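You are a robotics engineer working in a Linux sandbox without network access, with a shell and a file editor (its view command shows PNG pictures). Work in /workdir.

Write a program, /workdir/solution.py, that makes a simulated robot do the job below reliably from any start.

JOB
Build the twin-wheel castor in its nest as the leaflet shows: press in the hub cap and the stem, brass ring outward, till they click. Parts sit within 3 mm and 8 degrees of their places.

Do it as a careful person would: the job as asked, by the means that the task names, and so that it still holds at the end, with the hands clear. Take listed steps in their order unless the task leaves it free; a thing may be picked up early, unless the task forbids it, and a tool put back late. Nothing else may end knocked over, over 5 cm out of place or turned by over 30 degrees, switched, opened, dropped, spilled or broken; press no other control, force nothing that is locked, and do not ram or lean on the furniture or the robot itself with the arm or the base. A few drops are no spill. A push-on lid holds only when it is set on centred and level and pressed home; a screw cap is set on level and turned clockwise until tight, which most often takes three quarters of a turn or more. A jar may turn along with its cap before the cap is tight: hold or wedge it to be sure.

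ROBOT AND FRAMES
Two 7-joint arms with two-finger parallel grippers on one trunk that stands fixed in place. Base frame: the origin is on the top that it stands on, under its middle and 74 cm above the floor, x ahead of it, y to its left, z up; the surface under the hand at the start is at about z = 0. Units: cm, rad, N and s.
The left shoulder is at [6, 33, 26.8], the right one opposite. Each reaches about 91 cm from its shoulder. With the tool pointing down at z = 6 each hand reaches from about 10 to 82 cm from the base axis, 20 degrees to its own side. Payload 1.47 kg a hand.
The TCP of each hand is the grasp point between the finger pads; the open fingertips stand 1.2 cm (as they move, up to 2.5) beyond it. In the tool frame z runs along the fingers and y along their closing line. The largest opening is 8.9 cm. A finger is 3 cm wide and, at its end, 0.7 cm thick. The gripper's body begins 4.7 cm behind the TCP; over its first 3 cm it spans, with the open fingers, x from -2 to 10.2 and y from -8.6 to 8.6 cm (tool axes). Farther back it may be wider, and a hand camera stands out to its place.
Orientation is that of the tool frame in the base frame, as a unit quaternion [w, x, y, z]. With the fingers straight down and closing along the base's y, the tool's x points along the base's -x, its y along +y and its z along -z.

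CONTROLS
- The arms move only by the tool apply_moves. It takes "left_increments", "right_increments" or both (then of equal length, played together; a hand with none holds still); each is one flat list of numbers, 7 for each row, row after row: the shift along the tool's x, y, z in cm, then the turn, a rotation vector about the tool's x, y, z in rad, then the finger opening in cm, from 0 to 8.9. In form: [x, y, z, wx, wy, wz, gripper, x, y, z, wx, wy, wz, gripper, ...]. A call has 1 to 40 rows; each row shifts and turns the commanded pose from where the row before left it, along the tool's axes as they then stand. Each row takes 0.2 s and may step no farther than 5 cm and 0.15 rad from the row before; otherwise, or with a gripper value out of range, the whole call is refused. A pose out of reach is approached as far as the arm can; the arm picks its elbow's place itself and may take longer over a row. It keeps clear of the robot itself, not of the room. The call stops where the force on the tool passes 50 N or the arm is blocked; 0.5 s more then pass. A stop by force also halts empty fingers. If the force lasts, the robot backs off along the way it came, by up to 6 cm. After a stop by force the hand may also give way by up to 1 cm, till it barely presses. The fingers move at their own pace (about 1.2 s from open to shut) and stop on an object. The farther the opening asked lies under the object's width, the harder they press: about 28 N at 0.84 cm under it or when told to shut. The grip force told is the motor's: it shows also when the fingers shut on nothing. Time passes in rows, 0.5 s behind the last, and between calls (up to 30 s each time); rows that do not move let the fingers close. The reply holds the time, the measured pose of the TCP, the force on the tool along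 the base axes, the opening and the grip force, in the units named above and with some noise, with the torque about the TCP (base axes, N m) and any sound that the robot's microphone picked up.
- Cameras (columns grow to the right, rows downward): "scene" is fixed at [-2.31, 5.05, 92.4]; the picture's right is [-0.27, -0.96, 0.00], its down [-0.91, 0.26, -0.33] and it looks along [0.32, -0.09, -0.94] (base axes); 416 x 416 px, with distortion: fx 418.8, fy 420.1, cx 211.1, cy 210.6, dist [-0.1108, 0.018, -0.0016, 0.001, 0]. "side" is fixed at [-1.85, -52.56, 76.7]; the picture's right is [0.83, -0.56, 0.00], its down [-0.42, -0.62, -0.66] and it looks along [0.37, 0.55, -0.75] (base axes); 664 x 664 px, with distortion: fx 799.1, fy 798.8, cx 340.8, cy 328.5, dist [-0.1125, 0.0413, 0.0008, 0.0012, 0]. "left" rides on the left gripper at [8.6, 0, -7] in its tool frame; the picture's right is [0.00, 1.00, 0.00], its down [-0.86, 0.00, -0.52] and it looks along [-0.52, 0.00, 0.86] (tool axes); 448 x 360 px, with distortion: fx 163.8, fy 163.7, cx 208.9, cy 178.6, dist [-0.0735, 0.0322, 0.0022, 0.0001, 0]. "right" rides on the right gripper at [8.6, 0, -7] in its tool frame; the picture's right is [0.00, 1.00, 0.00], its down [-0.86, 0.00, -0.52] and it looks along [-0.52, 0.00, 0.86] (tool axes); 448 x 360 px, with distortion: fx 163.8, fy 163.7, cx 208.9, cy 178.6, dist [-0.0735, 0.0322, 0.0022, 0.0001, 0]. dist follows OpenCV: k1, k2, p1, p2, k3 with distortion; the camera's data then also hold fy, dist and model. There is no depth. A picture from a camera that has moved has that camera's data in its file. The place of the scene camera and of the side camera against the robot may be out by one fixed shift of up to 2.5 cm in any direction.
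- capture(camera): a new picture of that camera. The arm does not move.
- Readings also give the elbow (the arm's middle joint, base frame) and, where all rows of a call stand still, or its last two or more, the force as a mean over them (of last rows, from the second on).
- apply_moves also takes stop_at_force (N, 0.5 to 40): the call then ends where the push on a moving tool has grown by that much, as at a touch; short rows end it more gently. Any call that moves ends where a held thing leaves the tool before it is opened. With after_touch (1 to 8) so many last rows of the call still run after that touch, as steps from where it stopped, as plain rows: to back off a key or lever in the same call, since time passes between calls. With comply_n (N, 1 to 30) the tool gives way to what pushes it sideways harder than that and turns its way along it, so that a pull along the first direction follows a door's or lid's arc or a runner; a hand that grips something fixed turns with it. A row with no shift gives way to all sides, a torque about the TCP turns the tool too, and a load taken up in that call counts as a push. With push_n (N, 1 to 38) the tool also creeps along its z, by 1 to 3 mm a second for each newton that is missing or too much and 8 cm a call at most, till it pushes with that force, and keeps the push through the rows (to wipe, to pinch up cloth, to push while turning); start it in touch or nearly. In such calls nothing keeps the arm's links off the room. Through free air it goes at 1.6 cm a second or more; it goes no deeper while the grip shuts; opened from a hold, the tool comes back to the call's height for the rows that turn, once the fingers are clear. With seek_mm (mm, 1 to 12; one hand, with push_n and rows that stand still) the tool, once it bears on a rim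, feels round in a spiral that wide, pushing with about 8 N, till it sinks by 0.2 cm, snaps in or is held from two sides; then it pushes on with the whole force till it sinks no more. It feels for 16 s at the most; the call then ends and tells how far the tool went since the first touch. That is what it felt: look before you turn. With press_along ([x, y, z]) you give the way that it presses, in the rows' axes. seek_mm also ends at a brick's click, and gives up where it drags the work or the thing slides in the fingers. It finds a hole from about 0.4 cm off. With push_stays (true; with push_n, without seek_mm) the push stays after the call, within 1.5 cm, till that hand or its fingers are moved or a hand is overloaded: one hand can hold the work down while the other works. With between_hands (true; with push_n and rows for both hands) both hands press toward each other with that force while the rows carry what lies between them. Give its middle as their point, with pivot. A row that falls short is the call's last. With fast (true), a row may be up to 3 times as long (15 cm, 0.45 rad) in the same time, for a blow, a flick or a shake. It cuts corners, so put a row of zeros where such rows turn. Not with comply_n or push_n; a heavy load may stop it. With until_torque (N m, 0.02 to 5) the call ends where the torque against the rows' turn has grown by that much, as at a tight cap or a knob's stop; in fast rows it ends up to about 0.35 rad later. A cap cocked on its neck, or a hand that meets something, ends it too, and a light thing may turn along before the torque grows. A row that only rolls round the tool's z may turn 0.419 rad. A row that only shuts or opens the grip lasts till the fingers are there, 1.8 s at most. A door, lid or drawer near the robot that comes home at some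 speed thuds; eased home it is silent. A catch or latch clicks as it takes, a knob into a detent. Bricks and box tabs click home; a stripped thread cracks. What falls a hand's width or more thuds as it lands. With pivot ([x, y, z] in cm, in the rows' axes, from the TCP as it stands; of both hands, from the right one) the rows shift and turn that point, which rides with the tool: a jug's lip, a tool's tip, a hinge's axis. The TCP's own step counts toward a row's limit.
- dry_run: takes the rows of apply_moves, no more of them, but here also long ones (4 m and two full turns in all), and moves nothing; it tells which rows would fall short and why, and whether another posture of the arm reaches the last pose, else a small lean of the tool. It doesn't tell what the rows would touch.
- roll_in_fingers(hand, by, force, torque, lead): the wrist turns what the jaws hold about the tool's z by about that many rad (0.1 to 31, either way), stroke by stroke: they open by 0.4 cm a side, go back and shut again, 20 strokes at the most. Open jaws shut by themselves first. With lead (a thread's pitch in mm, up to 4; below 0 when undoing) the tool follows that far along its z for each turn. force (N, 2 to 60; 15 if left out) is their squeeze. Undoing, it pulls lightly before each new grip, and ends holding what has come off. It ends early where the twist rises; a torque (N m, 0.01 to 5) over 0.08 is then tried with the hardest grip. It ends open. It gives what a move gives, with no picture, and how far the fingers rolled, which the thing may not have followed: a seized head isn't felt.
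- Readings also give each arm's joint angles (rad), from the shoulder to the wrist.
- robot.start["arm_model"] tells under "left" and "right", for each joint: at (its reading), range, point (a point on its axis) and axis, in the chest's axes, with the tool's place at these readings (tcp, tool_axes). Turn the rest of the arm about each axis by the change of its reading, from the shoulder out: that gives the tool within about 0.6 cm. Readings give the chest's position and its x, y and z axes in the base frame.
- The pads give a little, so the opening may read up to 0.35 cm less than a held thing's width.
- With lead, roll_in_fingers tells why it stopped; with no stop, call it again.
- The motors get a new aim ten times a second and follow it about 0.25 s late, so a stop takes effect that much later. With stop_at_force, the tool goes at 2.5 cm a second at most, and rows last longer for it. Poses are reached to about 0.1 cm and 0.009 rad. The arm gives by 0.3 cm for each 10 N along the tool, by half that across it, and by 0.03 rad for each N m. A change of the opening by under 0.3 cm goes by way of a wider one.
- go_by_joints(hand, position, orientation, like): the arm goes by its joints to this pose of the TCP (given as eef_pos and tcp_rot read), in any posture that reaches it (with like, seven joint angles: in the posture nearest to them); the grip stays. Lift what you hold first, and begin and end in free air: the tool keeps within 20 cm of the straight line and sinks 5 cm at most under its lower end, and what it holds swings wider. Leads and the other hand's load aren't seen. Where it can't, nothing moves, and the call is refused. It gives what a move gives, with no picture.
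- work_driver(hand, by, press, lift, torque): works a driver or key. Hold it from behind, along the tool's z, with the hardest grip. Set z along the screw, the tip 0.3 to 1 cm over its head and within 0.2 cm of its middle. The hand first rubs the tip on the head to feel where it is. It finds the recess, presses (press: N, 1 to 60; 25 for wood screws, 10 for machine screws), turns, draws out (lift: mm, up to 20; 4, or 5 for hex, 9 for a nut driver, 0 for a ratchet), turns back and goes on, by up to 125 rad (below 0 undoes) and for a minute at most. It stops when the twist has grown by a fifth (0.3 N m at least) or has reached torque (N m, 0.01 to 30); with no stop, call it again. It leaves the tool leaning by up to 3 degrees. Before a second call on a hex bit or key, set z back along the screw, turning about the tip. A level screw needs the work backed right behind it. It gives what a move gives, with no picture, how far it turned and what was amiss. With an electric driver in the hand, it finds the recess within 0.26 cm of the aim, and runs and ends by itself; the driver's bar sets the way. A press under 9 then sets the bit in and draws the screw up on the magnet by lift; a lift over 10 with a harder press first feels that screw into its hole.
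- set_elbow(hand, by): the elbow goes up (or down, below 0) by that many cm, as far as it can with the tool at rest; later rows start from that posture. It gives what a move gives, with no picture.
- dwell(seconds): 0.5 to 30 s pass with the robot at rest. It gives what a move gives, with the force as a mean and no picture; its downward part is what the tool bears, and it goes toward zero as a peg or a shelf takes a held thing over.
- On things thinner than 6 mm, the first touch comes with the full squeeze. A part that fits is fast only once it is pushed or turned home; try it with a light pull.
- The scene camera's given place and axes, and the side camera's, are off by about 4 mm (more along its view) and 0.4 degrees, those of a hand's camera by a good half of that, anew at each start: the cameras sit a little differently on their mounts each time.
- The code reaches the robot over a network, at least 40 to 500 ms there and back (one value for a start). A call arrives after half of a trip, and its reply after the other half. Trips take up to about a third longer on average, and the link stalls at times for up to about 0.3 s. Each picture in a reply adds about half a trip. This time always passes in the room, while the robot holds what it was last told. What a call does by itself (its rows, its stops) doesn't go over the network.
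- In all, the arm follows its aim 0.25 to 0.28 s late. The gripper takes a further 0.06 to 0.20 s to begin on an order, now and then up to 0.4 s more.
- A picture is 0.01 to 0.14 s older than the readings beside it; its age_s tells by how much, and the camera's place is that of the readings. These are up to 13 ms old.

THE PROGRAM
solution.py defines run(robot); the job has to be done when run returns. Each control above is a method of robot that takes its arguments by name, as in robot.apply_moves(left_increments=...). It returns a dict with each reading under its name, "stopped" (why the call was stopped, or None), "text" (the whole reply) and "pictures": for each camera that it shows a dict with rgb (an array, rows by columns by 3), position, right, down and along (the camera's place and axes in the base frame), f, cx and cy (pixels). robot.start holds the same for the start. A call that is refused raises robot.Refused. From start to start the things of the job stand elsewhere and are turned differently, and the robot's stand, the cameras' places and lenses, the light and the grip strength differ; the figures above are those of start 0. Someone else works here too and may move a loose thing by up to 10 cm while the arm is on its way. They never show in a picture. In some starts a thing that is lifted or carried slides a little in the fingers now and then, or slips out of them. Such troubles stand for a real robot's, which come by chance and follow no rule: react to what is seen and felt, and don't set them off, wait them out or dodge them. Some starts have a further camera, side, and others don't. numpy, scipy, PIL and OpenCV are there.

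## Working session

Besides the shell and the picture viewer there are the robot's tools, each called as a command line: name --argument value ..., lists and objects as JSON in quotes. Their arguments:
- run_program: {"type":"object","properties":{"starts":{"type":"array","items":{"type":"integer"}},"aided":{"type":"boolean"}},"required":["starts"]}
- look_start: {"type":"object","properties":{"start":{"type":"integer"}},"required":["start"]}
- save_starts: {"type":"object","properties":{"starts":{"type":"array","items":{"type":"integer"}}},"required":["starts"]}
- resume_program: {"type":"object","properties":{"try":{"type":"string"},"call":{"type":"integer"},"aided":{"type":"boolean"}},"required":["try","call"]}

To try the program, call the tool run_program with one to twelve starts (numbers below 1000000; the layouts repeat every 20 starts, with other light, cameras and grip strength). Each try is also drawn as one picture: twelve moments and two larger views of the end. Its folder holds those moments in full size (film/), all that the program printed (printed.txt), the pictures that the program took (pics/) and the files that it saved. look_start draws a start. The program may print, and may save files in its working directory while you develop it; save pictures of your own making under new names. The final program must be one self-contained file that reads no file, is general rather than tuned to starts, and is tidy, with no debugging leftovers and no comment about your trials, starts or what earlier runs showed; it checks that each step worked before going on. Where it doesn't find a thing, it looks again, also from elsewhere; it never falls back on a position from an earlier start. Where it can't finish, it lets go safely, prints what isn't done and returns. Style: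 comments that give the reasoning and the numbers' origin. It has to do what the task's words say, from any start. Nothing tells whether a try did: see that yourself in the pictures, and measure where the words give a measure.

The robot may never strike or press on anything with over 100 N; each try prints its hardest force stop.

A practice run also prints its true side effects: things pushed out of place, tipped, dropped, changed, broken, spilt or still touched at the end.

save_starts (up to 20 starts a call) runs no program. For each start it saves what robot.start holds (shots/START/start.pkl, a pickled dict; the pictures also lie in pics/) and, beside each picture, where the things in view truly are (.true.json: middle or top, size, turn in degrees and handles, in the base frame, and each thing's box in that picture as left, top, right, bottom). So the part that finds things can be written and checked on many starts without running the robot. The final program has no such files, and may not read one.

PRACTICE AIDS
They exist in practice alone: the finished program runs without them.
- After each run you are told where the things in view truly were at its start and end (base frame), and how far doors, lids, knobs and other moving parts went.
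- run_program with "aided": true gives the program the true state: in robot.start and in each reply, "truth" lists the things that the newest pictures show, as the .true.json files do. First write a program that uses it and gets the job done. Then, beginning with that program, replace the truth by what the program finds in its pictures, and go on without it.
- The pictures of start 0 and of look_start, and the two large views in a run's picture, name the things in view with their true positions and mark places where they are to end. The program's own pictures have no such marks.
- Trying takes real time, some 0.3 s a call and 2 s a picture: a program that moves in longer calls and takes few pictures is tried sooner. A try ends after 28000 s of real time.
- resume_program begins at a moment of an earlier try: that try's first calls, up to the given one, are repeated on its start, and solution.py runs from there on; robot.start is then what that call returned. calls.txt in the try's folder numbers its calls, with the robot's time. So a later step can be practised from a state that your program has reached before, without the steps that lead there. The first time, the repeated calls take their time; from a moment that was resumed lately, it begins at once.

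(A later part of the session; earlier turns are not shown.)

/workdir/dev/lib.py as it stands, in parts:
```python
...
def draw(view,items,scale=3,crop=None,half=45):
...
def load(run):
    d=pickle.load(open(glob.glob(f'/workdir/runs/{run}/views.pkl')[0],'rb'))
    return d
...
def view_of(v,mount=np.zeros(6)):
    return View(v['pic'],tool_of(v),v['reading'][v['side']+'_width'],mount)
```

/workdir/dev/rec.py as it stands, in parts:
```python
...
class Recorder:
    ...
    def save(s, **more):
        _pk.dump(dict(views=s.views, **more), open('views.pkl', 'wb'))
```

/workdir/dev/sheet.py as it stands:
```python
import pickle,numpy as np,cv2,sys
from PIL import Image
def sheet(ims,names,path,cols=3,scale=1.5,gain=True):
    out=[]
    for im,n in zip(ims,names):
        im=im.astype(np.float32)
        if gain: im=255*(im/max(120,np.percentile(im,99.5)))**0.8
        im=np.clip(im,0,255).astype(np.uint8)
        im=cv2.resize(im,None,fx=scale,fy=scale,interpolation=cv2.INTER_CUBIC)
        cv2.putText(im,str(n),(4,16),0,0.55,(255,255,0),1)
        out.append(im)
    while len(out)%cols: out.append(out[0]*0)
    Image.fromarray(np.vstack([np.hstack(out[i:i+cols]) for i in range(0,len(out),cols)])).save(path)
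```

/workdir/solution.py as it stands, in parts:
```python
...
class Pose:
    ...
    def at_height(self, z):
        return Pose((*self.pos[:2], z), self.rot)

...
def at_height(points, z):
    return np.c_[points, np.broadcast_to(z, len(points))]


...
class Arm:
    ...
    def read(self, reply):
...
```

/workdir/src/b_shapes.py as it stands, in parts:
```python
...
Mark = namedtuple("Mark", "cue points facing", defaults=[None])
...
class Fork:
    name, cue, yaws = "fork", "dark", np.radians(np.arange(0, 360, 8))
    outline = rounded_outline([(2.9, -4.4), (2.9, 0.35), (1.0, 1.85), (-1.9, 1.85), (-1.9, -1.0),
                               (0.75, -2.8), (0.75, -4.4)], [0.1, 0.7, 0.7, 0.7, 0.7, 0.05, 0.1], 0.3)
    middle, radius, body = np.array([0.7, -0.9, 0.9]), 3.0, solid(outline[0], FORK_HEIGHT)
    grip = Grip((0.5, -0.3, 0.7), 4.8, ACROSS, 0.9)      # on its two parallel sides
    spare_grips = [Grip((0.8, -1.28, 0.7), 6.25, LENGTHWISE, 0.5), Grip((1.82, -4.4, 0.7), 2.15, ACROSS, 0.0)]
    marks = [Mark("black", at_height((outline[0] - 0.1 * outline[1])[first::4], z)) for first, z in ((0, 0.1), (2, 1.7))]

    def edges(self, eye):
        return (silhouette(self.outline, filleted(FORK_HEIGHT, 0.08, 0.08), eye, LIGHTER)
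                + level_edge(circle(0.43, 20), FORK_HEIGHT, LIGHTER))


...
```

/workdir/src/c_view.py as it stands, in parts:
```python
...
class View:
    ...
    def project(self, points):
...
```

```bash
cd /workdir; cat src/i_job.py
```

```text
# -------------------------------------------------------------------- the job

HOVER = 11.0                                     # the fingertips then pass 1.3 cm over the finished castor
HIGH = 30.0                                      # they then pass over the leaflet
CARRY = 3.0                                      # a part clears the others, and doesn't fall far if it slips


class Job:
    def __init__(self, robot):
        self.arms = [Arm(robot, "left"), Arm(robot, "right")]
        self.scene = None
        self.working = None                      # the arm that is out over the table
        self.hold = None

    # ---- getting about

    def path(self, arm, goal, floor):
        """Poses up, across and down to a goal, at least floor(pose) high and 1 cm clear of everything."""
        if self.working is not arm:
            self.park()
        self.working = arm
        boxes = self.hold.boxes if self.hold else hand_boxes(max(arm.opening, arm.width), min(arm.opening, arm.width))
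        obstacles, poses, heights = self.scene.obstacles(), arm.across(goal), []
        for pose in poses:
            z = max(floor(pose), pose.pos[2] + 1.0 - height_of(pose, boxes))
            while z < HIGH and clearance(pose.at_height(z), boxes, obstacles) < 1.0:
                z += 1.0
            heights.append(z)
        # Neighbouring poses count too, and the path goes up and down only once.
        heights = ndimage.maximum_filter1d(np.maximum(heights, [arm.tool.pos[2]] + [0] * (len(poses) - 2) + [goal.pos[2]]), 3)
        heights = np.minimum(np.maximum.accumulate(heights), np.maximum.accumulate(heights[::-1])[::-1])
        return [pose.at_height(z) for pose, z in zip(poses, heights)] + [goal]

    def follow(self, arm, path):
        arm.move(*path)
        if self.hold:
            self.hold.check()
        if arm.stopped or arm.miss(path[-1])[0] > 1.0:
            raise Trouble(f"the {arm.side} hand didn't get where it was sent")

    def travel(self, arm, goal):
        self.follow(arm, self.path(arm, goal, lambda pose: HOVER))

    def park(self):
        arm, self.working = self.working, None
        if arm:
            arm.fly(tool_pose(28, 42 * arm.sign, HIGH + 1, arm.sign * np.pi / 2), HIGH + 1)

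    def rise(self, arm):
        arm.move(arm.tool.at_height(max(HOVER + 1, arm.tool.pos[2])))

    # ---- looking

    def views_from(self, arm, poses):
        """Pictures from those of the poses that the hand can take up."""
        arm.opening, obstacles = WIDEST, self.scene.obstacles()
        for pose in poses:
            if clearance(pose, hand_boxes(WIDEST), obstacles) > 0.8 and arm.reaches(pose):
                self.travel(arm, pose)
                yield arm.look()

    def survey(self):
        """Finds the nest, the leaflet and the parts from above the leaflet's top."""
        for x, y, yaw in ((27, 19, 0.0), (20, 12, 0.0), (30, 24, 0.5), (30, 14, 1.2)):
            for arm in self.arms[::-1]:
                arm.opening = 2.0
                arm.fly(tool_pose(x, 2 + y * arm.sign, HIGH - 1, yaw * arm.sign), HIGH)
            views = [arm.look() for arm in self.arms]
            nest = max(filter(None, map(find_nest, views)), key=lambda sighting: sighting.quality, default=None)
            leaflet = nest and nest.quality > LEAST_QUALITY[PLATE] and find_leaflet(views, nest.pose)
            if leaflet:
                break
        else:
            raise Trouble("the nest and the leaflet aren't to be found")
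        self.scene = Scene(nest.pose, leaflet)
        for view in views:
            self.scene.update(view)
        for self.working in self.arms:
            self.park()

    def calibrate(self, arm):
        """Looks at the plate from four sides and two heights, once for each arm."""
        for first in (0.35, 0.0, 0.7):
            if arm.nest:
                return
            middle = self.scene.nest(PLATE.middle)[:2]
            poses = [tool_pose(*middle, z, arm.sign * (first + quarter * np.pi / 2))
                     for quarter, z in ((0, 17), (0, 10), (1, 10), (2, 17), (2, 10), (3, 10))]
            mount, nest, agreeing = calibrate(list(self.views_from(arm, poses)), self.scene.nest)
            note("calibrated", arm.side, nest.pos[:2].round(2), round(nest.yaw, 4), agreeing)  #DEV
            if agreeing >= 10:
                arm.mount, arm.nest, self.scene.nest = mount, nest, nest
        if not arm.nest:
            raise Trouble("the screws of the nest's plate can't be made out")

    def inspect(self, arm, shape, spot):
        """The pose of a part that may lie any way up, from four looks round a spot."""
        poses = [tool_pose(*spot[:2], max(HOVER + 1, spot[2] + 8), arm.easy_heading(spot) + side)
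                 for side in (-2.2, -0.75, 0.75, 2.2)]
        views = list(self.views_from(arm, poses))
        if len(views) < 3:
            views += self.views_from(arm, [pose.at_height(20) for pose in poses])
        if len(views) < 2:
            return None
        hidden = self.scene.hidden(plate=False) + [part.body for part in self.scene.later_parts()]
        spot = min(colour_spots(views, shape, hidden), key=lambda near: np.linalg.norm(near - spot), default=spot)
        part = any_pose(views, shape, spot, hidden)
        true_stray(part, len(views))  #DEV
        return part if part.quality > 0.5 else None

    def search(self, shape):
        """Looks for a part from one place after another, on the table and on the nest."""
        arm = self.working or self.arms[0]
        self.calibrate(arm)
        x, y = self.scene.nest.pos[:2]
        for places in ([(x, y, 20, -1.5), (x, y, 20, 1.5), (28, y + 16, HIGH, 0), (28, y - 16, HIGH, 0)],
                       [(30, 32, HIGH, 1.5), (38, 20, HIGH, -1.5), (38, -14, HIGH, 1.5), (30, -30, HIGH, -1.5)],
                       [(x, y, 14, -2.4), (x, y, 14, 0), (x, y, 14, 2.4), (20, 0, 22, 0)]):
            views = list(self.views_from(arm, [tool_pose(*place, arm.easy_heading(place) + side)
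                                               for *place, side in places]))
            for view in views:
                self.scene.update(view)
            later = self.scene.later_parts()
            spots = [part.middle for part in self.scene.sightings(shape) if part not in later][:1]
            spots += colour_spots(views, shape, self.scene.hidden(plate=False) + [part.body for part in later])
            note("spots", np.round(spots, 1).tolist())  #DEV
            for spot in spots[:3]:
                part = self.inspect(arm, shape, spot)
                if part:
                    return part
        raise Trouble(f"the {shape.name} isn't to be found")

    # ---- taking a part and setting it down

    def take(self, part, plan, tolerance):
        arm, above = plan.arm, plan.tool.moved(3.0 * UP)
        arm.opening = plan.opening
        self.scene.forget(part)
        self.travel(arm, above)
        arm.grip(plan.opening)
        arm.settle(above, 0.12)
        arm.move(plan.tool, step=0.3, guard=5)
        if arm.stopped:
            raise Trouble(f"the fingers met something beside the {part.shape.name}")
        arm.settle(plan.tool, 0.1)
        arm.grip(0)
        if arm.width < 0.5 or abs(arm.width - plan.grip.width) > tolerance:
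            raise Trouble(f"the fingers shut at {arm.width} cm, not on the {part.shape.name}")
        self.hold = Hold(arm, part)

    def let_go(self, by=1.2):
        arm, self.hold = self.hold.arm, None
        arm.grip(arm.width + by)
        self.rise(arm)

    def lifted(self, height):
        """The floor for a path that keeps the held part's lowest point at a height."""
        return lambda pose: pose.pos[2] + height - pose(self.hold.pose(self.hold.shape.body))[:, 2].min()

    def set_down(self, pitch=0.0):
        """Sets the held part on a free spot of the table, pitched by that much; returns the spot."""
        hold, arm = self.hold, self.hold.arm
        obstacles, tries = self.scene.obstacles(), 0
        for spot, side in product(self.scene.free_spots(hold.place.pos), (0, 1.2, -1.2, 1.9, -1.9)):
            tool = tool_pose(0, 0, 0, arm.easy_heading(spot) + side, arm.tool.lean + pitch)
            tool = tool.moved(spot - (tool @ hold.pose)(hold.shape.middle))
            tool = tool.at_height(self.lifted(-0.3)(tool))
            tool = tool.moved(max(0.15 - height_of(tool, hand_boxes(hold.width)), 0) * UP)
            # The wrist's links, 25 cm behind the TCP, reach out 12 cm.
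            wrist = np.linalg.norm(obstacles - tool([0, 0, -25]), axis=1).min()
            if wrist > 13 and clearance(tool, hand_boxes(WIDEST), obstacles) > 1.0 and arm.reaches(tool):
                break
        else:
            raise Trouble(f"there is no room to set the {hold.shape.name} down")
        self.follow(arm, self.path(arm, tool.moved(CARRY * UP), self.lifted(CARRY)))
        arm.move(tool, step=0.15, guard=3)
        note("set down", spot, "lean", round(arm.tool.lean, 2), "z", arm.tool.pos[2], "low", hold.place(hold.shape.body)[:, 2].min().round(2), bool(arm.stopped))  #DEV
        self.let_go(by=3.0)
        return spot

    def move_away(self, part, plan, pitch=0.0):
        """Lifts a part out of wherever it lies and sets it on the open table."""
        note("move away", part.shape.name, plan.arm.side, "lean", round(plan.tool.lean, 2), "pitch", round(pitch, 2), "w", round(plan.grip.width, 1))  #DEV
        self.take(part, plan, tolerance=WIDEST)
        arm = plan.arm
        arm.move(arm.tool.moved(2.0 * UP), step=0.3, guard=6)
        if arm.stopped and not self.hold.lost:
            self.let_go()
            raise Trouble(f"the {part.shape.name} is caught on something")
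        return self.set_down(pitch)

    def retrieve(self, shape):
        """Finds a part that has fallen or is missing, and leaves it right way up on the table."""
        part = self.search(shape)
        for _ in range(6):
            later = self.scene.later_parts()
            self.scene.loose = [other for other in self.scene.loose if other in later or
                                (other.shape is not shape and not other.overlaps(part))] + [part]
            tilt, heading = tilt_of(part)
            if tilt < 0.2 and part.middle[2] < shape.middle[2] + 0.35:
                return part
            # A pin topples from a small tilt; the flat parts fall back on their face from 50 degrees.
            pitch = 0.0 if shape is STEM or tilt < (0.25 if shape is PIN else 0.9) else min(tilt - 0.1, 1.95)
            any_way = heading + np.radians(np.arange(0, 360, 30))
            yaws = [heading] if tilt < 2.8 or shape is FORK else any_way
            leans = [lean for lean in (-0.3, -0.45, -0.6) if lean + pitch <= MOST_LEAN + 0.01]
            plan = pitch and reachable(plans(self.scene, self.arms, part, rough_grips(part, yaws), leans))
            for yaws in ([heading, heading + np.pi], any_way):
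                if not plan:
                    pitch = 0.0
                    plan = reachable(plans(self.scene, self.arms, part, rough_grips(part, yaws), lifts=(0, 0.25, 0.5)))
            if not plan:
                raise Trouble(f"there is no room to take the fallen {shape.name}")
            spot = self.move_away(part, plan, pitch)
            self.calibrate(plan.arm)
            part = self.inspect(plan.arm, shape, spot + shape.middle[2] * UP) or self.search(shape)
        raise Trouble(f"the {shape.name} won't lie right way up")

    def make_room(self, part):
        """Moves a part that can't be taken by its proper grip, or else one of its neighbours."""
        for other in sorted(self.scene.loose, key=lambda other: np.linalg.norm(other.middle - part.middle)):
            if np.linalg.norm(other.middle - part.middle) < 9:
                grips = [placed(other, grip) for grip in [other.shape.grip] + other.shape.spare_grips]
                plan = reachable(plans(self.scene, self.arms, other, grips, lifts=(0, 0.25)))
                if plan:
                    self.move_away(other, plan)
                    break
        raise Trouble(f"there was no room to take the {part.shape.name}")

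    def fetch(self, part):
        """Looks at a part from just above and takes it by its proper grip."""
        shape = part.shape

        def proper(arms):
            return reachable(plans(self.scene, arms, part, [placed(part, shape.grip)]))

        plan = proper(self.arms)
        if plan:
            arm, over = plan.arm, plan.tool.at_height(HOVER)
        else:
            arm = min(self.arms, key=lambda arm: np.linalg.norm(arm.shoulder - part.middle[:2]))
            over = tool_pose(*part.middle[:2], 20, arm.easy_heading(part.middle))
        self.calibrate(arm)
        arm.opening = plan.opening if plan else WIDEST
        self.travel(arm, over)
        self.scene.forget(part)
        seen = [new for new in self.scene.update(arm.look()) if new.shape is shape and new.overlaps(part)]
        if not seen:
            raise Trouble(f"the {shape.name} isn't where it was seen")
        part = seen[0]
        self.take(part, proper([arm]) or self.make_room(part), tolerance=0.3)
        self.hold.measure(shape.grip)

    # ---- putting it in

    def bring(self, step, place, strict):
        """Carries the held part low over the table, then up and over the work."""
        hold, arm = self.hold, self.hold.arm

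        def near(pose):
            return np.linalg.norm(((pose @ hold.pose).pos - arm.nest.pos)[:2]) < 9

        def floor(pose):
            return self.lifted(PIN_TIP + 1.6 if near(pose) and step.shape not in (PIN, STEM) else CARRY)(pose)

        if step.shape not in (PIN, STEM):
            # A flat part that has slid would hang low enough to knock the pin over.
            path = self.path(arm, hold.tool_for(place), floor)
            self.follow(arm, path[:max(1, [near(pose) for pose in path].index(True))])
            if not hold.sits_square() and strict:
                raise Trouble(f"the {step.shape.name} has slid in the fingers")
        self.follow(arm, self.path(arm, hold.tool_for(place), floor))

    def insert(self, step, strict):
        """Moves the held part in till it rests on its seat or is ready to be pressed home.

        The joints move in steps of about 0.1 cm at the tool, more than the pocket and the cradle
        allow.  So a part that lands on a rim is lifted off it and tried again a little aside.
        """
        hold, arm = self.hold, self.hold.arm
        across = np.array([(1.0, 0.0, 0.0), np.cross(step.way, (1.0, 0.0, 0.0))])

        def at(short, aside=(0, 0)):
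            return arm.nest @ step.seat.moved(aside @ across - short * step.way)

        outside = at(step.entry + 1.3)
        self.bring(step, outside.moved(1.5 * UP) if step.shape in (PIN, STEM) else outside, strict)
        arm.move(hold.tool_for(outside), hold.tool_for(at(step.entry + 0.35)), step=0.3, guard=3)
        if not arm.stopped:
            arm.settle(hold.tool_for(at(step.entry + 0.35)), 0.07)
        for hop in range(1, 11):
            aside = 0.05 * np.sqrt(hop - 1) * np.array([np.cos(2.4 * hop), np.sin(2.4 * hop)])
            if hop > 1:
                arm.move(hold.tool_for(at(short + 0.25, aside)), step=0.3)
            arm.move(hold.tool_for(at(0.5 if step.shape is STEM else -0.3, aside)), step=0.1, guard=3)
            note("hop", hop - 1, ((arm.nest.inv @ hold.place).pos - step.seat.pos).round(2), arm.force, bool(arm.stopped))  #DEV
            hold.check()
            short = (step.seat.pos - (arm.nest.inv @ hold.place).pos) @ step.way
            if short < step.slack:
                return
        # A part that has slid down in the fingers is home this early too; the next check tells.
        if short > 1.2:
            arm.move(hold.tool_for(at(max(short, step.entry) + 1.3)), step=0.3)
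            raise Trouble(f"the {step.shape.name} stopped {short:.1f} cm short of its seat")

    def press(self, step):
        """Pushes on in small steps till the part clicks, which takes about 10 N; then takes the load off."""
        arm = self.hold.arm
        way, start = arm.nest.rot @ step.way, arm.tool
        for _ in range(16):
            arm.play([[*(0.06 * way) @ arm.tool.rot, 0, 0, 0, arm.opening]] * 2)
            push = -arm.force @ way
            if "snap" in arm.text: note("snap at", round(push, 1), ((arm.nest.inv @ self.hold.place).pos).round(2))  #DEV
            if push > (12 if arm.clicked else 25) or arm.stopped:
                break
        if not arm.clicked:
            arm.move(start.moved(-(step.entry + 1.0) * way), step=0.3)
            raise Trouble(f"the {step.shape.name} didn't click")
        # The arm gives by 0.03 cm for each N.
        arm.play([[*(-0.03 * max(push, 0) * way) @ arm.tool.rot, 0, 0, 0, arm.opening]])
        arm.aim = arm.tool

    def seated(self, step):
        """Whether a picture from above the nest shows the step's part at its seat."""
        arm = self.working
        self.calibrate(arm)
        seat = arm.nest @ step.seat
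        for side in (0.0, 1.2):
            view = next(self.views_from(arm, [tool_pose(*seat.pos[:2], HOVER + 1, arm.sign * (np.pi / 2 + side))]), None)
            if view:
                off, agreement = fit(view, step.shape, lambda off: seat.moved([*off, 0]), (0, 0), (0.3, 0.3))
                note("seated", step.shape.name, off.round(2), round(agreement, 2))  #DEV
                if agreement > 0.4 and np.linalg.norm(off) < 0.2:
                    return True
        return False

    def build(self, step, doubtful, strict):
        sightings = self.scene.sightings(step.shape)
        self.fetch(sightings[0] if sightings and not doubtful else self.retrieve(step.shape))
        self.hold.arm.clicked = False
        self.insert(step, strict)
        if step.shape in (CAP, STEM):
            self.press(step)
        self.let_go()
        if step.shape not in (CAP, STEM) and not self.seated(step):
            raise Trouble(f"the {step.shape.name} isn't in its seat")

    def recover(self):
        """Empties the hand and looks at what lies about it."""
        if self.hold and not self.hold.lost:
            self.set_down()
        self.hold, arm = None, self.working
        if arm:
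            arm.grip(max(arm.width + 0.6, 2.0))
            self.rise(arm)
            self.scene.update(arm.look())

    def do(self, step):
        doubtful = False
        for attempt in range(8):
            try:
                if attempt:
                    self.recover()
                    if doubtful and step.shape not in (CAP, STEM) and self.seated(step):
                        return True
                self.build(step, doubtful, strict=attempt < 3)
                return True
            except Trouble as trouble:
                print(trouble)
                note("TROUBLE", trouble)  #DEV
                doubtful = attempt >= 2 or "slipped" in str(trouble) or "seat" in str(trouble)
        return False

    def run(self):
        self.survey()
        for step in STEPS:
            tag(step.shape.name)  #DEV
            if not self.do(step):
                return
            self.scene.done += 1
        self.park()
        print("done")
```

```bash
cd /workdir; for f in rec.py main.py drop.py lib.py notes.sh inhand.sh show.py; do echo "#### $f"; cat dev/$f; done
```

```text
#### rec.py

# ---- dev only: records every call
import pickle as _pk, traceback as _tb
class Recorder:
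    def __init__(s, robot):
        s._r = robot; s.start = robot.start; s.Refused = robot.Refused; s.n = 0
        s.f = open('log.txt', 'w'); s.truth = robot.start.get('truth'); s.views = []; s.last = robot.start; s.tag = ''; s.side = 'left'
    def note(s, *a):
        s.f.write('# ' + ' '.join(str(x) for x in a) + '\n'); s.f.flush()
    def __getattr__(s, name):
        fn = getattr(s._r, name)
        def call(**kw):
            r = fn(**kw); s.n += 1
            if r.get('truth'): s.truth = r['truth']
            side = 'left' if 'left_increments' in kw else 'right' if 'right_increments' in kw else kw.get('camera', kw.get('hand', getattr(s, 'side', 'left')))
            s.side = side
            opts = {k[:7]: v for k, v in kw.items() if 'increments' not in k and k not in ('seconds','camera')}
            inc = kw.get(side + '_increments')
            line = f"{s.n} {name[:5]} {side[0]} {opts if opts else ''}"
            if inc is not None:
                a = np.array(inc).reshape(-1, 7); line += f" {len(a)}r d{a[:, :3].sum(0).round(2).tolist()} g{a[-1, 6]:.1f}"
            if side + '_eef_pos' in r:
                s.last = r
                w, x, y, z = r[side + '_tcp_rot']; R = Rotation.from_quat([x, y, z, w]).as_matrix()
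                line += f" t{r['time_s']} p{r[side + '_eef_pos']} yaw{np.degrees(Pose(rot=R).yaw):.1f} z{R[:2, 2].round(3).tolist()} F{r.get(side + '_mean force', r[side + '_wrist_force'])} T{r[side + '_wrist_torque']} w{r[side + '_width']} f{r[side + '_finger_force']} j7 {r[side + '_joint angles'][6]:.2f}"
            known = ('eef_pos', 'tcp_rot', 'wrist_', 'width', 'finger_force', 'joint angles', 'elbow', 'chest', 'time_s', 'mean force', 'joints allow', 'stops so far', 'stopped in row')
            extra = [l for l in r['text'].split('\n') if l.strip() and not any(k in l.split(':')[0] for k in known)]
            if name == 'capture':
                s.views.append(dict(n=s.n, side=side, pic=r['pictures'][side], reading={k: v for k, v in s.last.items() if k not in ('pictures', 'truth', 'text', 'arm_model')}, truth=r.get('truth'), tag=getattr(s, 'tag', '')))
                extra = [f'view {len(s.views) - 1}']
            s.f.write(line + (f" STOP {r['stopped'].split(':',1)[-1][:60]}" if r['stopped'] else '') + (' | ' + ' | '.join(extra) if extra else '') + '\n'); s.f.flush()
            return r
        return call
    def save(s, **more):
        _pk.dump(dict(views=s.views, **more), open('views.pkl', 'wb'))
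#### main.py

def note(*a): REC.note(*a)
def tag(t): REC.tag = t; REC.note('=====', t)
def run(robot):
    global REC
    REC = Recorder(robot); job = Job(REC); REC.tag = 'survey'
    try: job.run()
    except Exception: print(_tb.format_exc()[-900:])
    REC.save(mounts={a.side: a.mount for a in job.arms}, nests={a.side: a.nest and (a.nest.pos, a.nest.yaw) for a in job.arms})

TRUE_NAMES={PIN:'axle pin',WHEEL:'tyred wheel',FORK:'castor fork',CAP:'hub cap',STEM:'castor stem'}
TRUE_MID={PIN:(0,0,2.95),WHEEL:(0,0,0.75),FORK:(0.5,-1.27,0.9),CAP:(0,0,0.55),STEM:(0,0,0.7)}
def true_hold(hold,*more):
    T=[t for t in (REC.truth or []) if t['name']==TRUE_NAMES[hold.shape]]
    if not T: return note('inhand',*more)
    m=(hold.place)(TRUE_MID[hold.shape]); t=min(T,key=lambda t:np.linalg.norm(t['centre']-m))
    note('inhand', hold.shape.name, ((t['centre']-m)@hold.arm.tool.rot).round(2), 'tilt', t['tilt'], *more)
def true_stray(part,n):
    T=[t for t in (REC.truth or []) if t['name']==TRUE_NAMES[part.shape]]
    m=part.pose(TRUE_MID[part.shape]); t=min(T,key=lambda t:np.linalg.norm(t['centre']-m),default=None)
    note('stray',part.shape.name,'v',len(REC.views)-n,n,'q',round(part.quality,2),m.round(1),'tilt',round(np.degrees(tilt_of(part)[0])),'true',t and (t['centre'],t['tilt']))
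#### drop.py

# dev only: lets each part fall once, at a random place on the way or over the nest
_ins = Job.insert; _dropped = set()
def insert(self, step, strict):
    k = self.scene.done
    if k not in _dropped and k in DROP:
        _dropped.add(k); hold, arm = self.hold, self.hold.arm
        rng = np.random.default_rng(int(abs(REC.start['left_eef_pos'][0]) * 1000) + k + SEED)
        a = rng.uniform(0, 6.28); r = rng.uniform(*RADIUS)
        place = arm.nest @ Pose((r * np.cos(a), r * np.sin(a) - (4 if step.shape is STEM else 0), 8.3 if step.shape not in (PIN,) else 6.0))
        self.follow(arm, self.path(arm, hold.tool_for(place) @ Pose(rot=turn([0, rng.uniform(-1, 1) * LEAN, 0])), self.lifted(8.3)))
        note('DROP', step.shape.name, place.pos.round(1)); arm.grip(arm.width + 2); arm.grip(0); hold.check()
    return _ins(self, step, strict)
Job.insert = insert
DROP, SEED, RADIUS, LEAN = range(6), 0, (1, 8), 0.35
#### lib.py
import glob,pickle,json,sys,time
import numpy as np
from PIL import Image
sys.path.insert(0,'/workdir/dev')
from sheet import sheet
src=''.join(open(f).read() for f in sorted(glob.glob('/workdir/src/[a-y]_*.py')))
exec(compile(src,'src','exec'),globals())
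def given_tool(p):
    M=np.array([p['right'],p['down'],p['along']],float).T
    u,_,vt=np.linalg.svd(M)
    return Pose(p['position'],u@vt)@CAMERA_ON_TOOL.inv
def truth(s):
    th={}
    for f in glob.glob(f'/workdir/shots/{s%20}/pics/*.true.json'):
        for t in json.load(open(f))['things']: th[(t['name'],tuple(t['centre']))]=t
    return list(th.values())
NAMES={'axle pin':PIN,'tyred wheel':WHEEL,'castor fork':FORK,'hub cap':CAP,'castor stem':STEM}
def draw(view,items,scale=3,crop=None,half=45):
    im=np.clip(255*(np.maximum(view.image,0)*0.55)**0.75,0,255).astype(np.uint8)
    im=cv2.resize(im,None,fx=scale,fy=scale,interpolation=cv2.INTER_CUBIC)
    for shape,pose in items:
        e=shape.edges(pose.inv(view.camera.pos))
        for uv in view.project(pose(e.points)):
            c=np.round((uv+0.5)*scale-0.5).astype(int)
            if abs(c).max()<1e4: cv2.circle(im,(int(c[0]),int(c[1])),1,(255,0,0),-1)
    if crop is not None:
        c=((view.project(crop)+0.5)*scale).astype(np.float32)
        im=cv2.getRectSubPix(im,(2*half*scale,2*half*scale),(float(np.clip(c[0],0,im.shape[1]-1)),float(np.clip(c[1],0,im.shape[0]-1))))
    return im
def load(run):
    d=pickle.load(open(glob.glob(f'/workdir/runs/{run}/views.pkl')[0],'rb'))
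    return d
def tool_of(v):
    r=v['reading']; s=v['side']; w,x,y,z=r[s+'_tcp_rot']
    return Pose(r[s+'_eef_pos'],Rotation.from_quat([x,y,z,w]).as_matrix())
def view_of(v,mount=np.zeros(6)):
    return View(v['pic'],tool_of(v),v['reading'][v['side']+'_width'],mount)
#### notes.sh
#!/bin/sh
cd /workdir/runs; for d in $1*; do echo "== $d"; grep '^#' $d/log.txt | grep -v '=====' | grep -E "${2:-.}" | cut -c3-170; done
#### inhand.sh
#!/bin/sh
/workdir/dev/notes.sh $1 'inhand|TROUBLE|DROPPED' | sed 's/inhand //; s/tilt/t/' | python3 -c "
import sys,re
n=0
for l in sys.stdin:
    m=re.search(r'\[(.*?)\] t (\S+) sag (\S+) (\S+)',l)
    if not m: print(l.strip()); continue
    v=[float(x) for x in m[1].split()]; n+=1
    if max(map(abs,v))>0.14 or abs(float(m[3]))>0.2 or int(m[2])%90 not in (0,1,89): print('  ',n,l.strip())
print(n,'looks')
"
#### show.py
from lib import *
# usage: show.py run idx idx ... ; crops round the fingers
def crop(run,i,half=60,scale=3,at=None):
    d=load(run); r=d['views'][i]; v=view_of(r,d.get('mounts',{}).get(r['side'],np.zeros(6)))
    im=draw(v,[],scale,v.tool([0,0,3.5]) if at is None else at,half) if half else draw(v,[],scale)
    cv2.putText(im,f"{run} v{i} {r['tag']}",(4,14),0,0.5,(255,255,0),1); return im
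if __name__=='__main__':
    ims=[]; half=60; scale=3; cols=4
    for a in sys.argv[1:]:
        if a.startswith('h'): half=int(a[1:]); scale=max(1,round(180/half)) if half else 1
        elif a.startswith('c'): cols=int(a[1:])
        elif '_' in a: run=a
        else: ims.append(crop(run,int(a),half,scale))
    while len(ims)%cols: ims.append(ims[0]*0)
    Image.fromarray(np.vstack([np.hstack(ims[i:i+cols]) for i in range(0,len(ims),cols)])).save('/workdir/v/a.png')
```

```bash
cd /workdir; python3 - <<'E'
p='src/b_shapes.py'; s=open(p).read()
old='''    marks = [Mark("black", at_height((outline[0] - 0.1 * outline[1])[first::4], z)) for first, z in ((0, 0.1), (2, 1.7))]
'''
new='''    marks = [Mark("black", at_height((outline[0] - 0.1 * outline[1])[0::4], 0.1)),
             Mark("black", at_height((outline[0] - 0.1 * outline[1])[2::4], 1.7))]
'''
assert old in s
open(p,'w').write(s.replace(old,new))
E
cat > dev/mk.sh <<'E'
#!/bin/sh
# dev build: sources + recorder + an experiment
cd /workdir; cat dev/main.py dev/drop.py > dev/x9.py; cat src/[a-y]_*.py dev/rec.py dev/$1 > solution.py; python3 -c "import solution; print('import ok')"; rm -rf __pycache__; python3 -m pyflakes solution.py 2>/dev/null | head
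E
dev/mk.sh main.py
```

```text
import ok
```

run_program --starts '[3,6,9]' --aided true

```text
start 3: the program ran to its end; ended at 713 s after 716 calls; force stops 0; side effects: none; picture: runs/022_start3/film.png
truly, at the start (base frame, cm): axle pin middle [20.7, 18.6, 3.0], turned 61.0 degrees; tyred wheel middle [41.0, 4.7, 0.8], turned 147.0 degrees; tyred wheel middle [21.5, 6.8, 0.8], turned -139.0 degrees; castor fork middle [38.7, 22.2, 0.9], turned 74.0 degrees; hub cap middle [38.9, -16.0, 0.6], turned 51.0 degrees; castor stem middle [37.4, -6.3, 0.7], turned -43.0 degrees; leaflet middle [56.3, 11.9, 13.3], turned -91.0 degrees
truly, at the end (base frame, cm): axle pin middle [33.0, 2.0, 3.7], turned 31.0 degrees; tyred wheel middle [33.0, 2.0, 5.3], turned -124.0 degrees; tyred wheel middle [33.0, 2.0, 2.0], turned -169.0 degrees; castor fork middle [33.5, 0.8, 3.7], turned 134.0 degrees; hub cap middle [18.4, -20.5, 1.2], turned -75.0 degrees; castor stem middle [37.4, -6.3, 0.7], turned -43.0 degrees
the screws of the nest's plate can't be made out
the screws of the nest's plate can't be made out
the screws of the nest's plate can't be made out
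there is no room to take the fallen hub cap
there is no room to take the fallen hub cap
there is no room to take the fallen hub cap
there is no room to take the fallen hub cap
there is no room to take the fallen hub cap

start 6: the program ran to its end; ended at 802 s after 473 calls; force stops 0; side effects: castor wheel high is still touched; picture: runs/022_start6/film.png
truly, at the start (base frame, cm): axle pin middle [19.3, 11.6, 3.0], turned -122.0 degrees; tyred wheel middle [25.8, 15.5, 0.8], turned -2.0 degrees; tyred wheel middle [23.3, -4.6, 0.8], turned -89.0 degrees; castor fork middle [24.6, 30.6, 0.9], turned 110.0 degrees; hub cap middle [36.5, 3.8, 0.6], turned -60.0 degrees; castor stem middle [35.5, -4.5, 0.7], turned 24.0 degrees; leaflet middle [58.0, 7.6, 13.3], turned -78.0 degrees
truly, at the end (base frame, cm): axle pin middle [33.0, 12.0, 3.7], turned -138.0 degrees; tyred wheel middle [33.0, 12.0, 2.0], turned -93.0 degrees; tyred wheel middle [17.6, -9.7, 0.7], turned -90.0 degrees; castor fork middle [33.6, 10.7, 3.7], turned 130.0 degrees; hub cap middle [36.5, 3.8, 0.6], turned -60.0 degrees; castor stem middle [35.5, -4.5, 0.7], turned 24.0 degrees; leaflet middle [58.0, 7.6, 13.3], turned -78.0 degrees
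the screws of the nest's plate can't be made out
the screws of the nest's plate can't be made out
the screws of the nest's plate can't be made out
the screws of the nest's plate can't be made out
the fingers shut at 0.0 cm, not on the wheel
the fingers shut at 0.0 cm, not on the wheel
the fingers shut at 0.0 cm, not on the wheel
the fingers shut at 0.0 cm, not on the wheel
the fingers shut at 0.0 cm, not on the wheel

start 9: the program ran to its end; ended at 627 s after 375 calls; force stops 0; side effects: castor wheel high is still touched; picture: runs/022_start9/film.png
truly, at the start (base frame, cm): axle pin middle [23.7, 5.3, 3.0], turned -81.0 degrees; tyred wheel middle [19.0, 19.9, 0.8], turned 21.0 degrees; tyred wheel middle [25.2, -3.0, 0.8], turned -131.0 degrees; castor fork middle [28.5, 22.3, 0.9], turned 135.0 degrees; hub cap middle [35.4, -26.3, 0.6], turned 81.0 degrees; castor stem middle [25.8, -15.3, 0.7], turned -32.0 degrees; leaflet middle [53.6, -2.4, 13.3], turned -74.0 degrees
truly, at the end (base frame, cm): axle pin middle [33.0, 2.0, 3.7], turned -111.0 degrees; tyred wheel middle [19.0, 19.9, 0.8], turned 21.0 degrees; tyred wheel middle [25.2, -8.4, 0.7], turned -128.0 degrees; castor fork middle [28.5, 22.3, 0.9], turned 135.0 degrees; hub cap middle [35.4, -26.3, 0.6], turned 81.0 degrees; castor stem middle [25.8, -15.3, 0.7], turned -32.0 degrees; leaflet middle [53.6, -2.4, 13.3], turned -74.0 degrees
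the screws of the nest's plate can't be made out
the screws of the nest's plate can't be made out
the screws of the nest's plate can't be made out
the fingers shut at 0.0 cm, not on the wheel
the fingers shut at 0.0 cm, not on the wheel
the fingers shut at 0.0 cm, not on the wheel
the fingers shut at 0.01 cm, not on the wheel
the fingers shut at 0.0 cm, not on the wheel
```

```bash
cd /workdir; dev/notes.sh 022 | head -120
```

```text
== 022_start3
calibrated left [33.  2.] -0.0002 22
took axle pin left yaw 120 lean -0.0 open 0.0 x 0.01 near-far [0.01 0.03] q 0.94 w 0.8
hop 0 [ 0.   -0.03 -0.02] [-0.1 -0.3 -0.5] True
seated axle pin [0.03 0.01] 1.0
took wheel left yaw 120 lean 0.0 open 0.0 x -0.08 near-far [-0.03 -0.01] q 0.66 w 4.91
inhand wheel [ 0.03 -0.04  0.05] tilt 0 sag 0.0 0.87 w 4.91
hop 0 [-0.02  0.01  0.04] [-0.5 -0.6  0.6] True
seated wheel [ 0.01 -0.04] 0.66
took fork left yaw 79 lean -0.0 open 0.0 x -0.36 near-far [-0.11  0.04] q 0.83 w 4.84
inhand fork [0.02 0.01 0.02] tilt 90 sag 0.01 0.75 w 4.84
hop 0 [0.01 0.05 0.  ] [-0.4 -0.4  0.1] True
seated fork [-0.01 -0.02] 0.61
took wheel left yaw 0 lean -0.0 open 0.0 x -0.06 near-far [-0.08 -0.01] q 0.6 w 4.89
inhand wheel [ 0.03 -0.01 -0.01] tilt 0 sag 0.02 0.76 w 4.89
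hop 0 [ 0.03  0.   -0.02] [-0.3  0.   0.4] True
seated wheel [ 0.03 -0.  ] 0.71
calibrated right [33.  2.] -0.0002 0
calibrated right [33.  2.] -0.0002 0
calibrated right [33.  2.] -0.0002 0
TROUBLE the screws of the nest's plate can't be made out
calibrated right [33.  2.] -0.0002 0
calibrated right [33.  2.] -0.0002 0
calibrated right [33.  2.] -0.0002 0
TROUBLE the screws of the nest's plate can't be made out
calibrated right [33.  2.] -0.0002 0
calibrated right [33.  2.] -0.0002 0
calibrated right [33.  2.] -0.0002 0
TROUBLE the screws of the nest's plate can't be made out
spots [[38.8, -16.1, 0.6], [39.2, -16.0, 0.8], [39.2, -10.5, 7.1]]
stray hub cap v 30 4 q 0.7 [ 38.9 -16.    1.1] tilt 56 true ([38.9, -16.0, 0.6], 0)
move away hub cap left lean 0.0 pitch 0.0 w 2.4
set down [ 37.81818182 -18.24         0.        ] lean 0.0 z 3.17 low -0.15 False
stray hub cap v 34 4 q 0.7 [ 37.8 -18.3   1.1] tilt 56 true ([37.8, -18.2, 0.6], 0)
move away hub cap left lean -0.3 pitch 0.88 w 2.4
set down [ 37.81818182 -18.24         0.        ] lean 0.58 z 3.26 low 0.94 True
stray hub cap v 38 4 q 0.72 [ 38.9 -19.7   1.1] tilt 90 true ([38.8, -19.7, 0.6], 0)
move away hub cap left lean -0.3 pitch 1.46 w 2.4
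set down [ 18.72727273 -21.2          0.        ] lean 1.17 z 2.5 low 1.0 False
stray hub cap v 42 2 q 0.65 [ 18.3 -20.5   1.1] tilt 128 true ([18.4, -20.5, 1.2], 82)
TROUBLE there is no room to take the fallen hub cap
spots [[18.2, -20.5, 0.6], [18.2, -20.5, 1.5], [20.5, -20.8, 7.8], [23.5, -13.8, 7.8]]
stray hub cap v 49 2 q 0.65 [ 18.3 -20.5   1.1] tilt 129 true ([18.4, -20.5, 1.2], 82)
TROUBLE there is no room to take the fallen hub cap
spots [[18.2, -20.5, 1.5], [20.8, -20.8, 7.8]]
stray hub cap v 56 2 q 0.65 [ 18.3 -20.5   1.1] tilt 129 true ([18.4, -20.5, 1.2], 82)
TROUBLE there is no room to take the fallen hub cap
spots [[18.3, -20.5, 0.6], [18.2, -20.5, 1.5], [20.8, -20.8, 7.8]]
stray hub cap v 63 2 q 0.65 [ 18.4 -20.5   1.1] tilt 130 true ([18.4, -20.5, 1.2], 82)
TROUBLE there is no room to take the fallen hub cap
spots [[17.3, -20.4, 0.6], [18.2, -20.5, 1.5], [20.8, -20.8, 7.8]]
stray hub cap v 70 2 q 0.65 [ 18.4 -20.5   1.1] tilt 130 true ([18.4, -20.5, 1.2], 82)
TROUBLE there is no room to take the fallen hub cap
== 022_start6
calibrated left [33.01 11.99] -0.004 22
took axle pin left yaw 105 lean -0.0 open 0.0 x -0.03 near-far [0.02 0.03] q 0.79 w 0.81
hop 0 [0.01 0.09 0.01] [0.3 0.3 0.7] True
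seated axle pin [-0.01  0.14] 1.0
calibrated right [33.01 11.99] -0.004 0
calibrated right [33.01 11.99] -0.004 0
calibrated right [33.01 11.99] -0.004 0
TROUBLE the screws of the nest's plate can't be made out
took wheel left yaw 180 lean -0.0 open 0.0 x 0.05 near-far [-0.04 -0.04] q 0.4 w 5.0
inhand wheel [ 0.02  0.04 -0.01] tilt 0 sag 0.01 0.86 w 5.0
hop 0 [-0.06 -0.04  0.02] [ 0.6 -0.1 -0.3] True
seated wheel [-0.04 -0.02] 0.73
took fork left yaw 117 lean -0.0 open 0.0 x -0.33 near-far [-0.11 -0.  ] q 0.77 w 4.84
inhand fork [ 0.04 -0.01 -0.05] tilt 90 sag -0.0 0.69 w 4.84
hop 0 [ 0.05 -0.02 -0.  ] [ 0.4  0.5 -0.6] True
seated fork [ 0.07 -0.07] 0.56
calibrated right [33.01 11.99] -0.004 0
calibrated right [33.01 11.99] -0.004 0
calibrated right [33.01 11.99] -0.004 0
TROUBLE the screws of the nest's plate can't be made out
calibrated right [33.01 11.99] -0.004 0
calibrated right [33.01 11.99] -0.004 0
calibrated right [33.01 11.99] -0.004 0
TROUBLE the screws of the nest's plate can't be made out
calibrated right [33.01 11.99] -0.004 0
calibrated right [33.01 11.99] -0.004 0
calibrated right [33.01 11.99] -0.004 0
TROUBLE the screws of the nest's plate can't be made out
seated wheel [-0.24 -0.11] 0.14
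seated wheel [ 0.34 -0.05] 0.21
spots [[23.2, -4.8, 0.8], [23.5, -4.8, 1.5], [47.5, -53.8, 0.8], [47.2, -52.0, 1.5]]
stray wheel v 29 4 q 0.63 [23.3 -4.6  2.3] tilt 80 true ([23.3, -4.6, 0.8], 0)
move away wheel left lean -0.3 pitch 1.3 w 5.0
TROUBLE the fingers shut at 0.0 cm, not on the wheel
seated wheel [ 0.02 -0.19] 0.11
seated wheel [0.3  0.23] 0.2
spots [[19.2, -9.3, 0.8], [19.2, -9.5, 1.5]]
stray wheel v 40 4 q 0.63 [19.3 -9.3  2.4] tilt 89 true ([19.3, -9.3, 0.8], 0)
move away wheel left lean -0.3 pitch 1.46 w 5.0
TROUBLE the fingers shut at 0.0 cm, not on the wheel
seated wheel [ 0.01 -0.14] 0.17
seated wheel [ 0.34 -0.11] 0.24
spots [[16.7, -10.0, 0.8], [16.8, -10.0, 1.5], [47.5, -54.2, 2.2], [47.2, -52.2, 2.9]]
stray wheel v 51 4 q 0.63 [ 16.7 -10.    2.4] tilt 90 true ([16.7, -10.0, 0.8], 0)
move away wheel left lean -0.3 pitch 1.47 w 5.0
TROUBLE the fingers shut at 0.0 cm, not on the wheel
seated wheel [ 0.15 -0.1 ] 0.14
seated wheel [ 0.37 -0.1 ] 0.2
spots [[19.4, -9.6, 0.8], [19.2, -9.8, 1.5]]
stray wheel v 62 4 q 0.63 [19.4 -9.6  2.3] tilt 88 true ([19.4, -9.5, 0.8], 0)
move away wheel left lean -0.3 pitch 1.43 w 5.0
TROUBLE the fingers shut at 0.0 cm, not on the wheel
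seated wheel [ 0.28 -0.12] 0.15
seated wheel [ 0.45 -0.05] 0.17
spots [[18.6, -9.6, 0.8], [18.5, -9.8, 1.5]]
stray wheel v 73 4 q 0.62 [18.7 -9.7  2.4] tilt 90 true ([18.6, -9.6, 0.8], 0)
move away wheel left lean -0.3 pitch 1.47 w 5.0
TROUBLE the fingers shut at 0.0 cm, not on the wheel
== 022_start9
calibrated left [33.    1.98] 0.0004 22
took axle pin left yaw 120 lean -0.0 open 0.0 x 0.06 near-far [-0.02 -0.01] q 0.78 w 0.78
hop 0 [ 0.02 -0.    0.01] [0.1 0.7 0.9] True
seated axle pin [0.   0.04] 1.0
calibrated right [33.    1.98] 0.0004 0
calibrated right [33.    1.98] 0.0004 0
calibrated right [33.    1.98] 0.0004 0
```

```bash
cd /workdir; grep -n -B14 -m1 'calibrated right' runs/022_start9/log.txt | cut -c1-330
```

```text
55-51 dry_r l  4r d[0.0, -0.08, -0.0] g8.9 | every row is in reach
56-52 apply l  3r d[0.03, -0.03, -0.0] g8.9 t98.3 p[33.06, 2.06, 11.99] yaw90.2 z[-0.004, -0.001] F[0.0, 0.9, 1.2] T[0.0, -0.01, 0.0] w8.19 f0.0 j7 -0.72
57-53 dwell l  t99.6 p[33.05, 2.05, 12.0] yaw90.2 z[-0.004, -0.001] F[-0.2, 0.1, 0.15] T[0.01, -0.01, -0.01] w8.86 f0.0 j7 -0.72
58-54 captu l  | view 10
59-# seated axle pin [0.   0.04] 1.0
60-# ===== wheel
61-55 dry_r r  9r d[30.14, -20.27, 28.59] g2.0 | right hand would fall short: row 6, 7 (row 6: the arm would meet the other arm; short by 3.4 cm and 0.122 rad; another posture of the arm reaches the last pose)
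62-56 dry_r r  9r d[29.83, 18.72, 28.59] g2.0 | every row is in reach
63-57 dry_r r  8r d[33.76, 23.62, 14.12] g8.9 | right hand would fall short: row 5, 6, 7, 8 (row 5: the arm would meet the other arm; short by 2.6 cm and 0.07 rad; no clear posture reaches the last pose from here)
64-58 dry_r r  9r d[33.79, 23.8, 21.11] g8.9 | right hand would fall short: row 6, 7, 8, 9 (row 6: the arm would meet the other arm; short by 8.9 cm and 0.244 rad; no clear posture reaches the last pose from here; it does with the tool turned by [-0.227, 0.471, 0.0] rad about the base axes)
65-59 dry_r r  9r d[43.67, -0.65, 21.13] g8.9 | right hand would fall short: row 5, 6, 7, 8, 9 (row 5: the arm would meet the other arm; short by 4.1 cm and 0.035 rad; no clear posture reaches the last pose from here; it does with the tool turned by [0.175, 0.489, 0.0] rad about the base axes)
66-60 dry_r r  9r d[30.13, -22.61, 14.11] g8.9 | right hand would fall short: row 6, 7, 8, 9 (row 6: the arm would meet the other arm; short by 8.8 cm and 0.401 rad; no clear posture reaches the last pose from here)
67-61 dry_r r  9r d[30.13, -22.61, 21.11] g8.9 | right hand would fall short: row 6, 7, 8, 9 (row 6: the arm would meet the other arm; short by 8.8 cm and 0.401 rad; no clear posture reaches the last pose from here; it does with the tool turned by [0.489, -0.175, 0.0] rad about the base axes)
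68-62 dry_r r  11r d[7.31, 30.06, 21.06] g8.9 | right hand would fall short: row 8, 9, 10, 11 (row 8: the arm would meet the other arm; short by 5.9 cm and 0.384 rad; no clear posture reaches the last pose from here; it does with the tool turned by [-0.227, 0.471, 0.0] rad about the base axes)
69:# calibrated right [33.    1.98] 0.0004 0
```

```bash
cd /workdir/dev; cat > t_any.py <<'E'
from lib import *
def views(run,a,n):
    d=load(run); return [view_of(r,d['mounts'][r['side']]) for r in d['views'][a:a+n]], d['views'][a+n-1]
def cues(v,at,half=50,scale=2):
    c=v.project(np.array(at,float)); out=[draw(v,[],scale,np.array(at,float),half)]
    for k in ('blue','dark','black','thin','brass'):
        im=cv2.getRectSubPix(np.float32(v.cues[k]),(2*half,2*half),(float(c[0]),float(c[1])))
        out.append(np.repeat(cv2.resize(np.uint8(im*255),None,fx=scale,fy=scale)[...,None],3,2))
    return np.hstack(out)
if __name__=='__main__':
    V,_=views('022_start6',29,4); W,_=views('022_start3',30,4)
    Image.fromarray(np.vstack([cues(v,(23.3,-4.6,.8)) for v in V[:2]]+[cues(v,(38.9,-16,.6),25,4) for v in W[:2]])).save('../v/a.png')
E
python3 t_any.py
```

```text
(no output)
```

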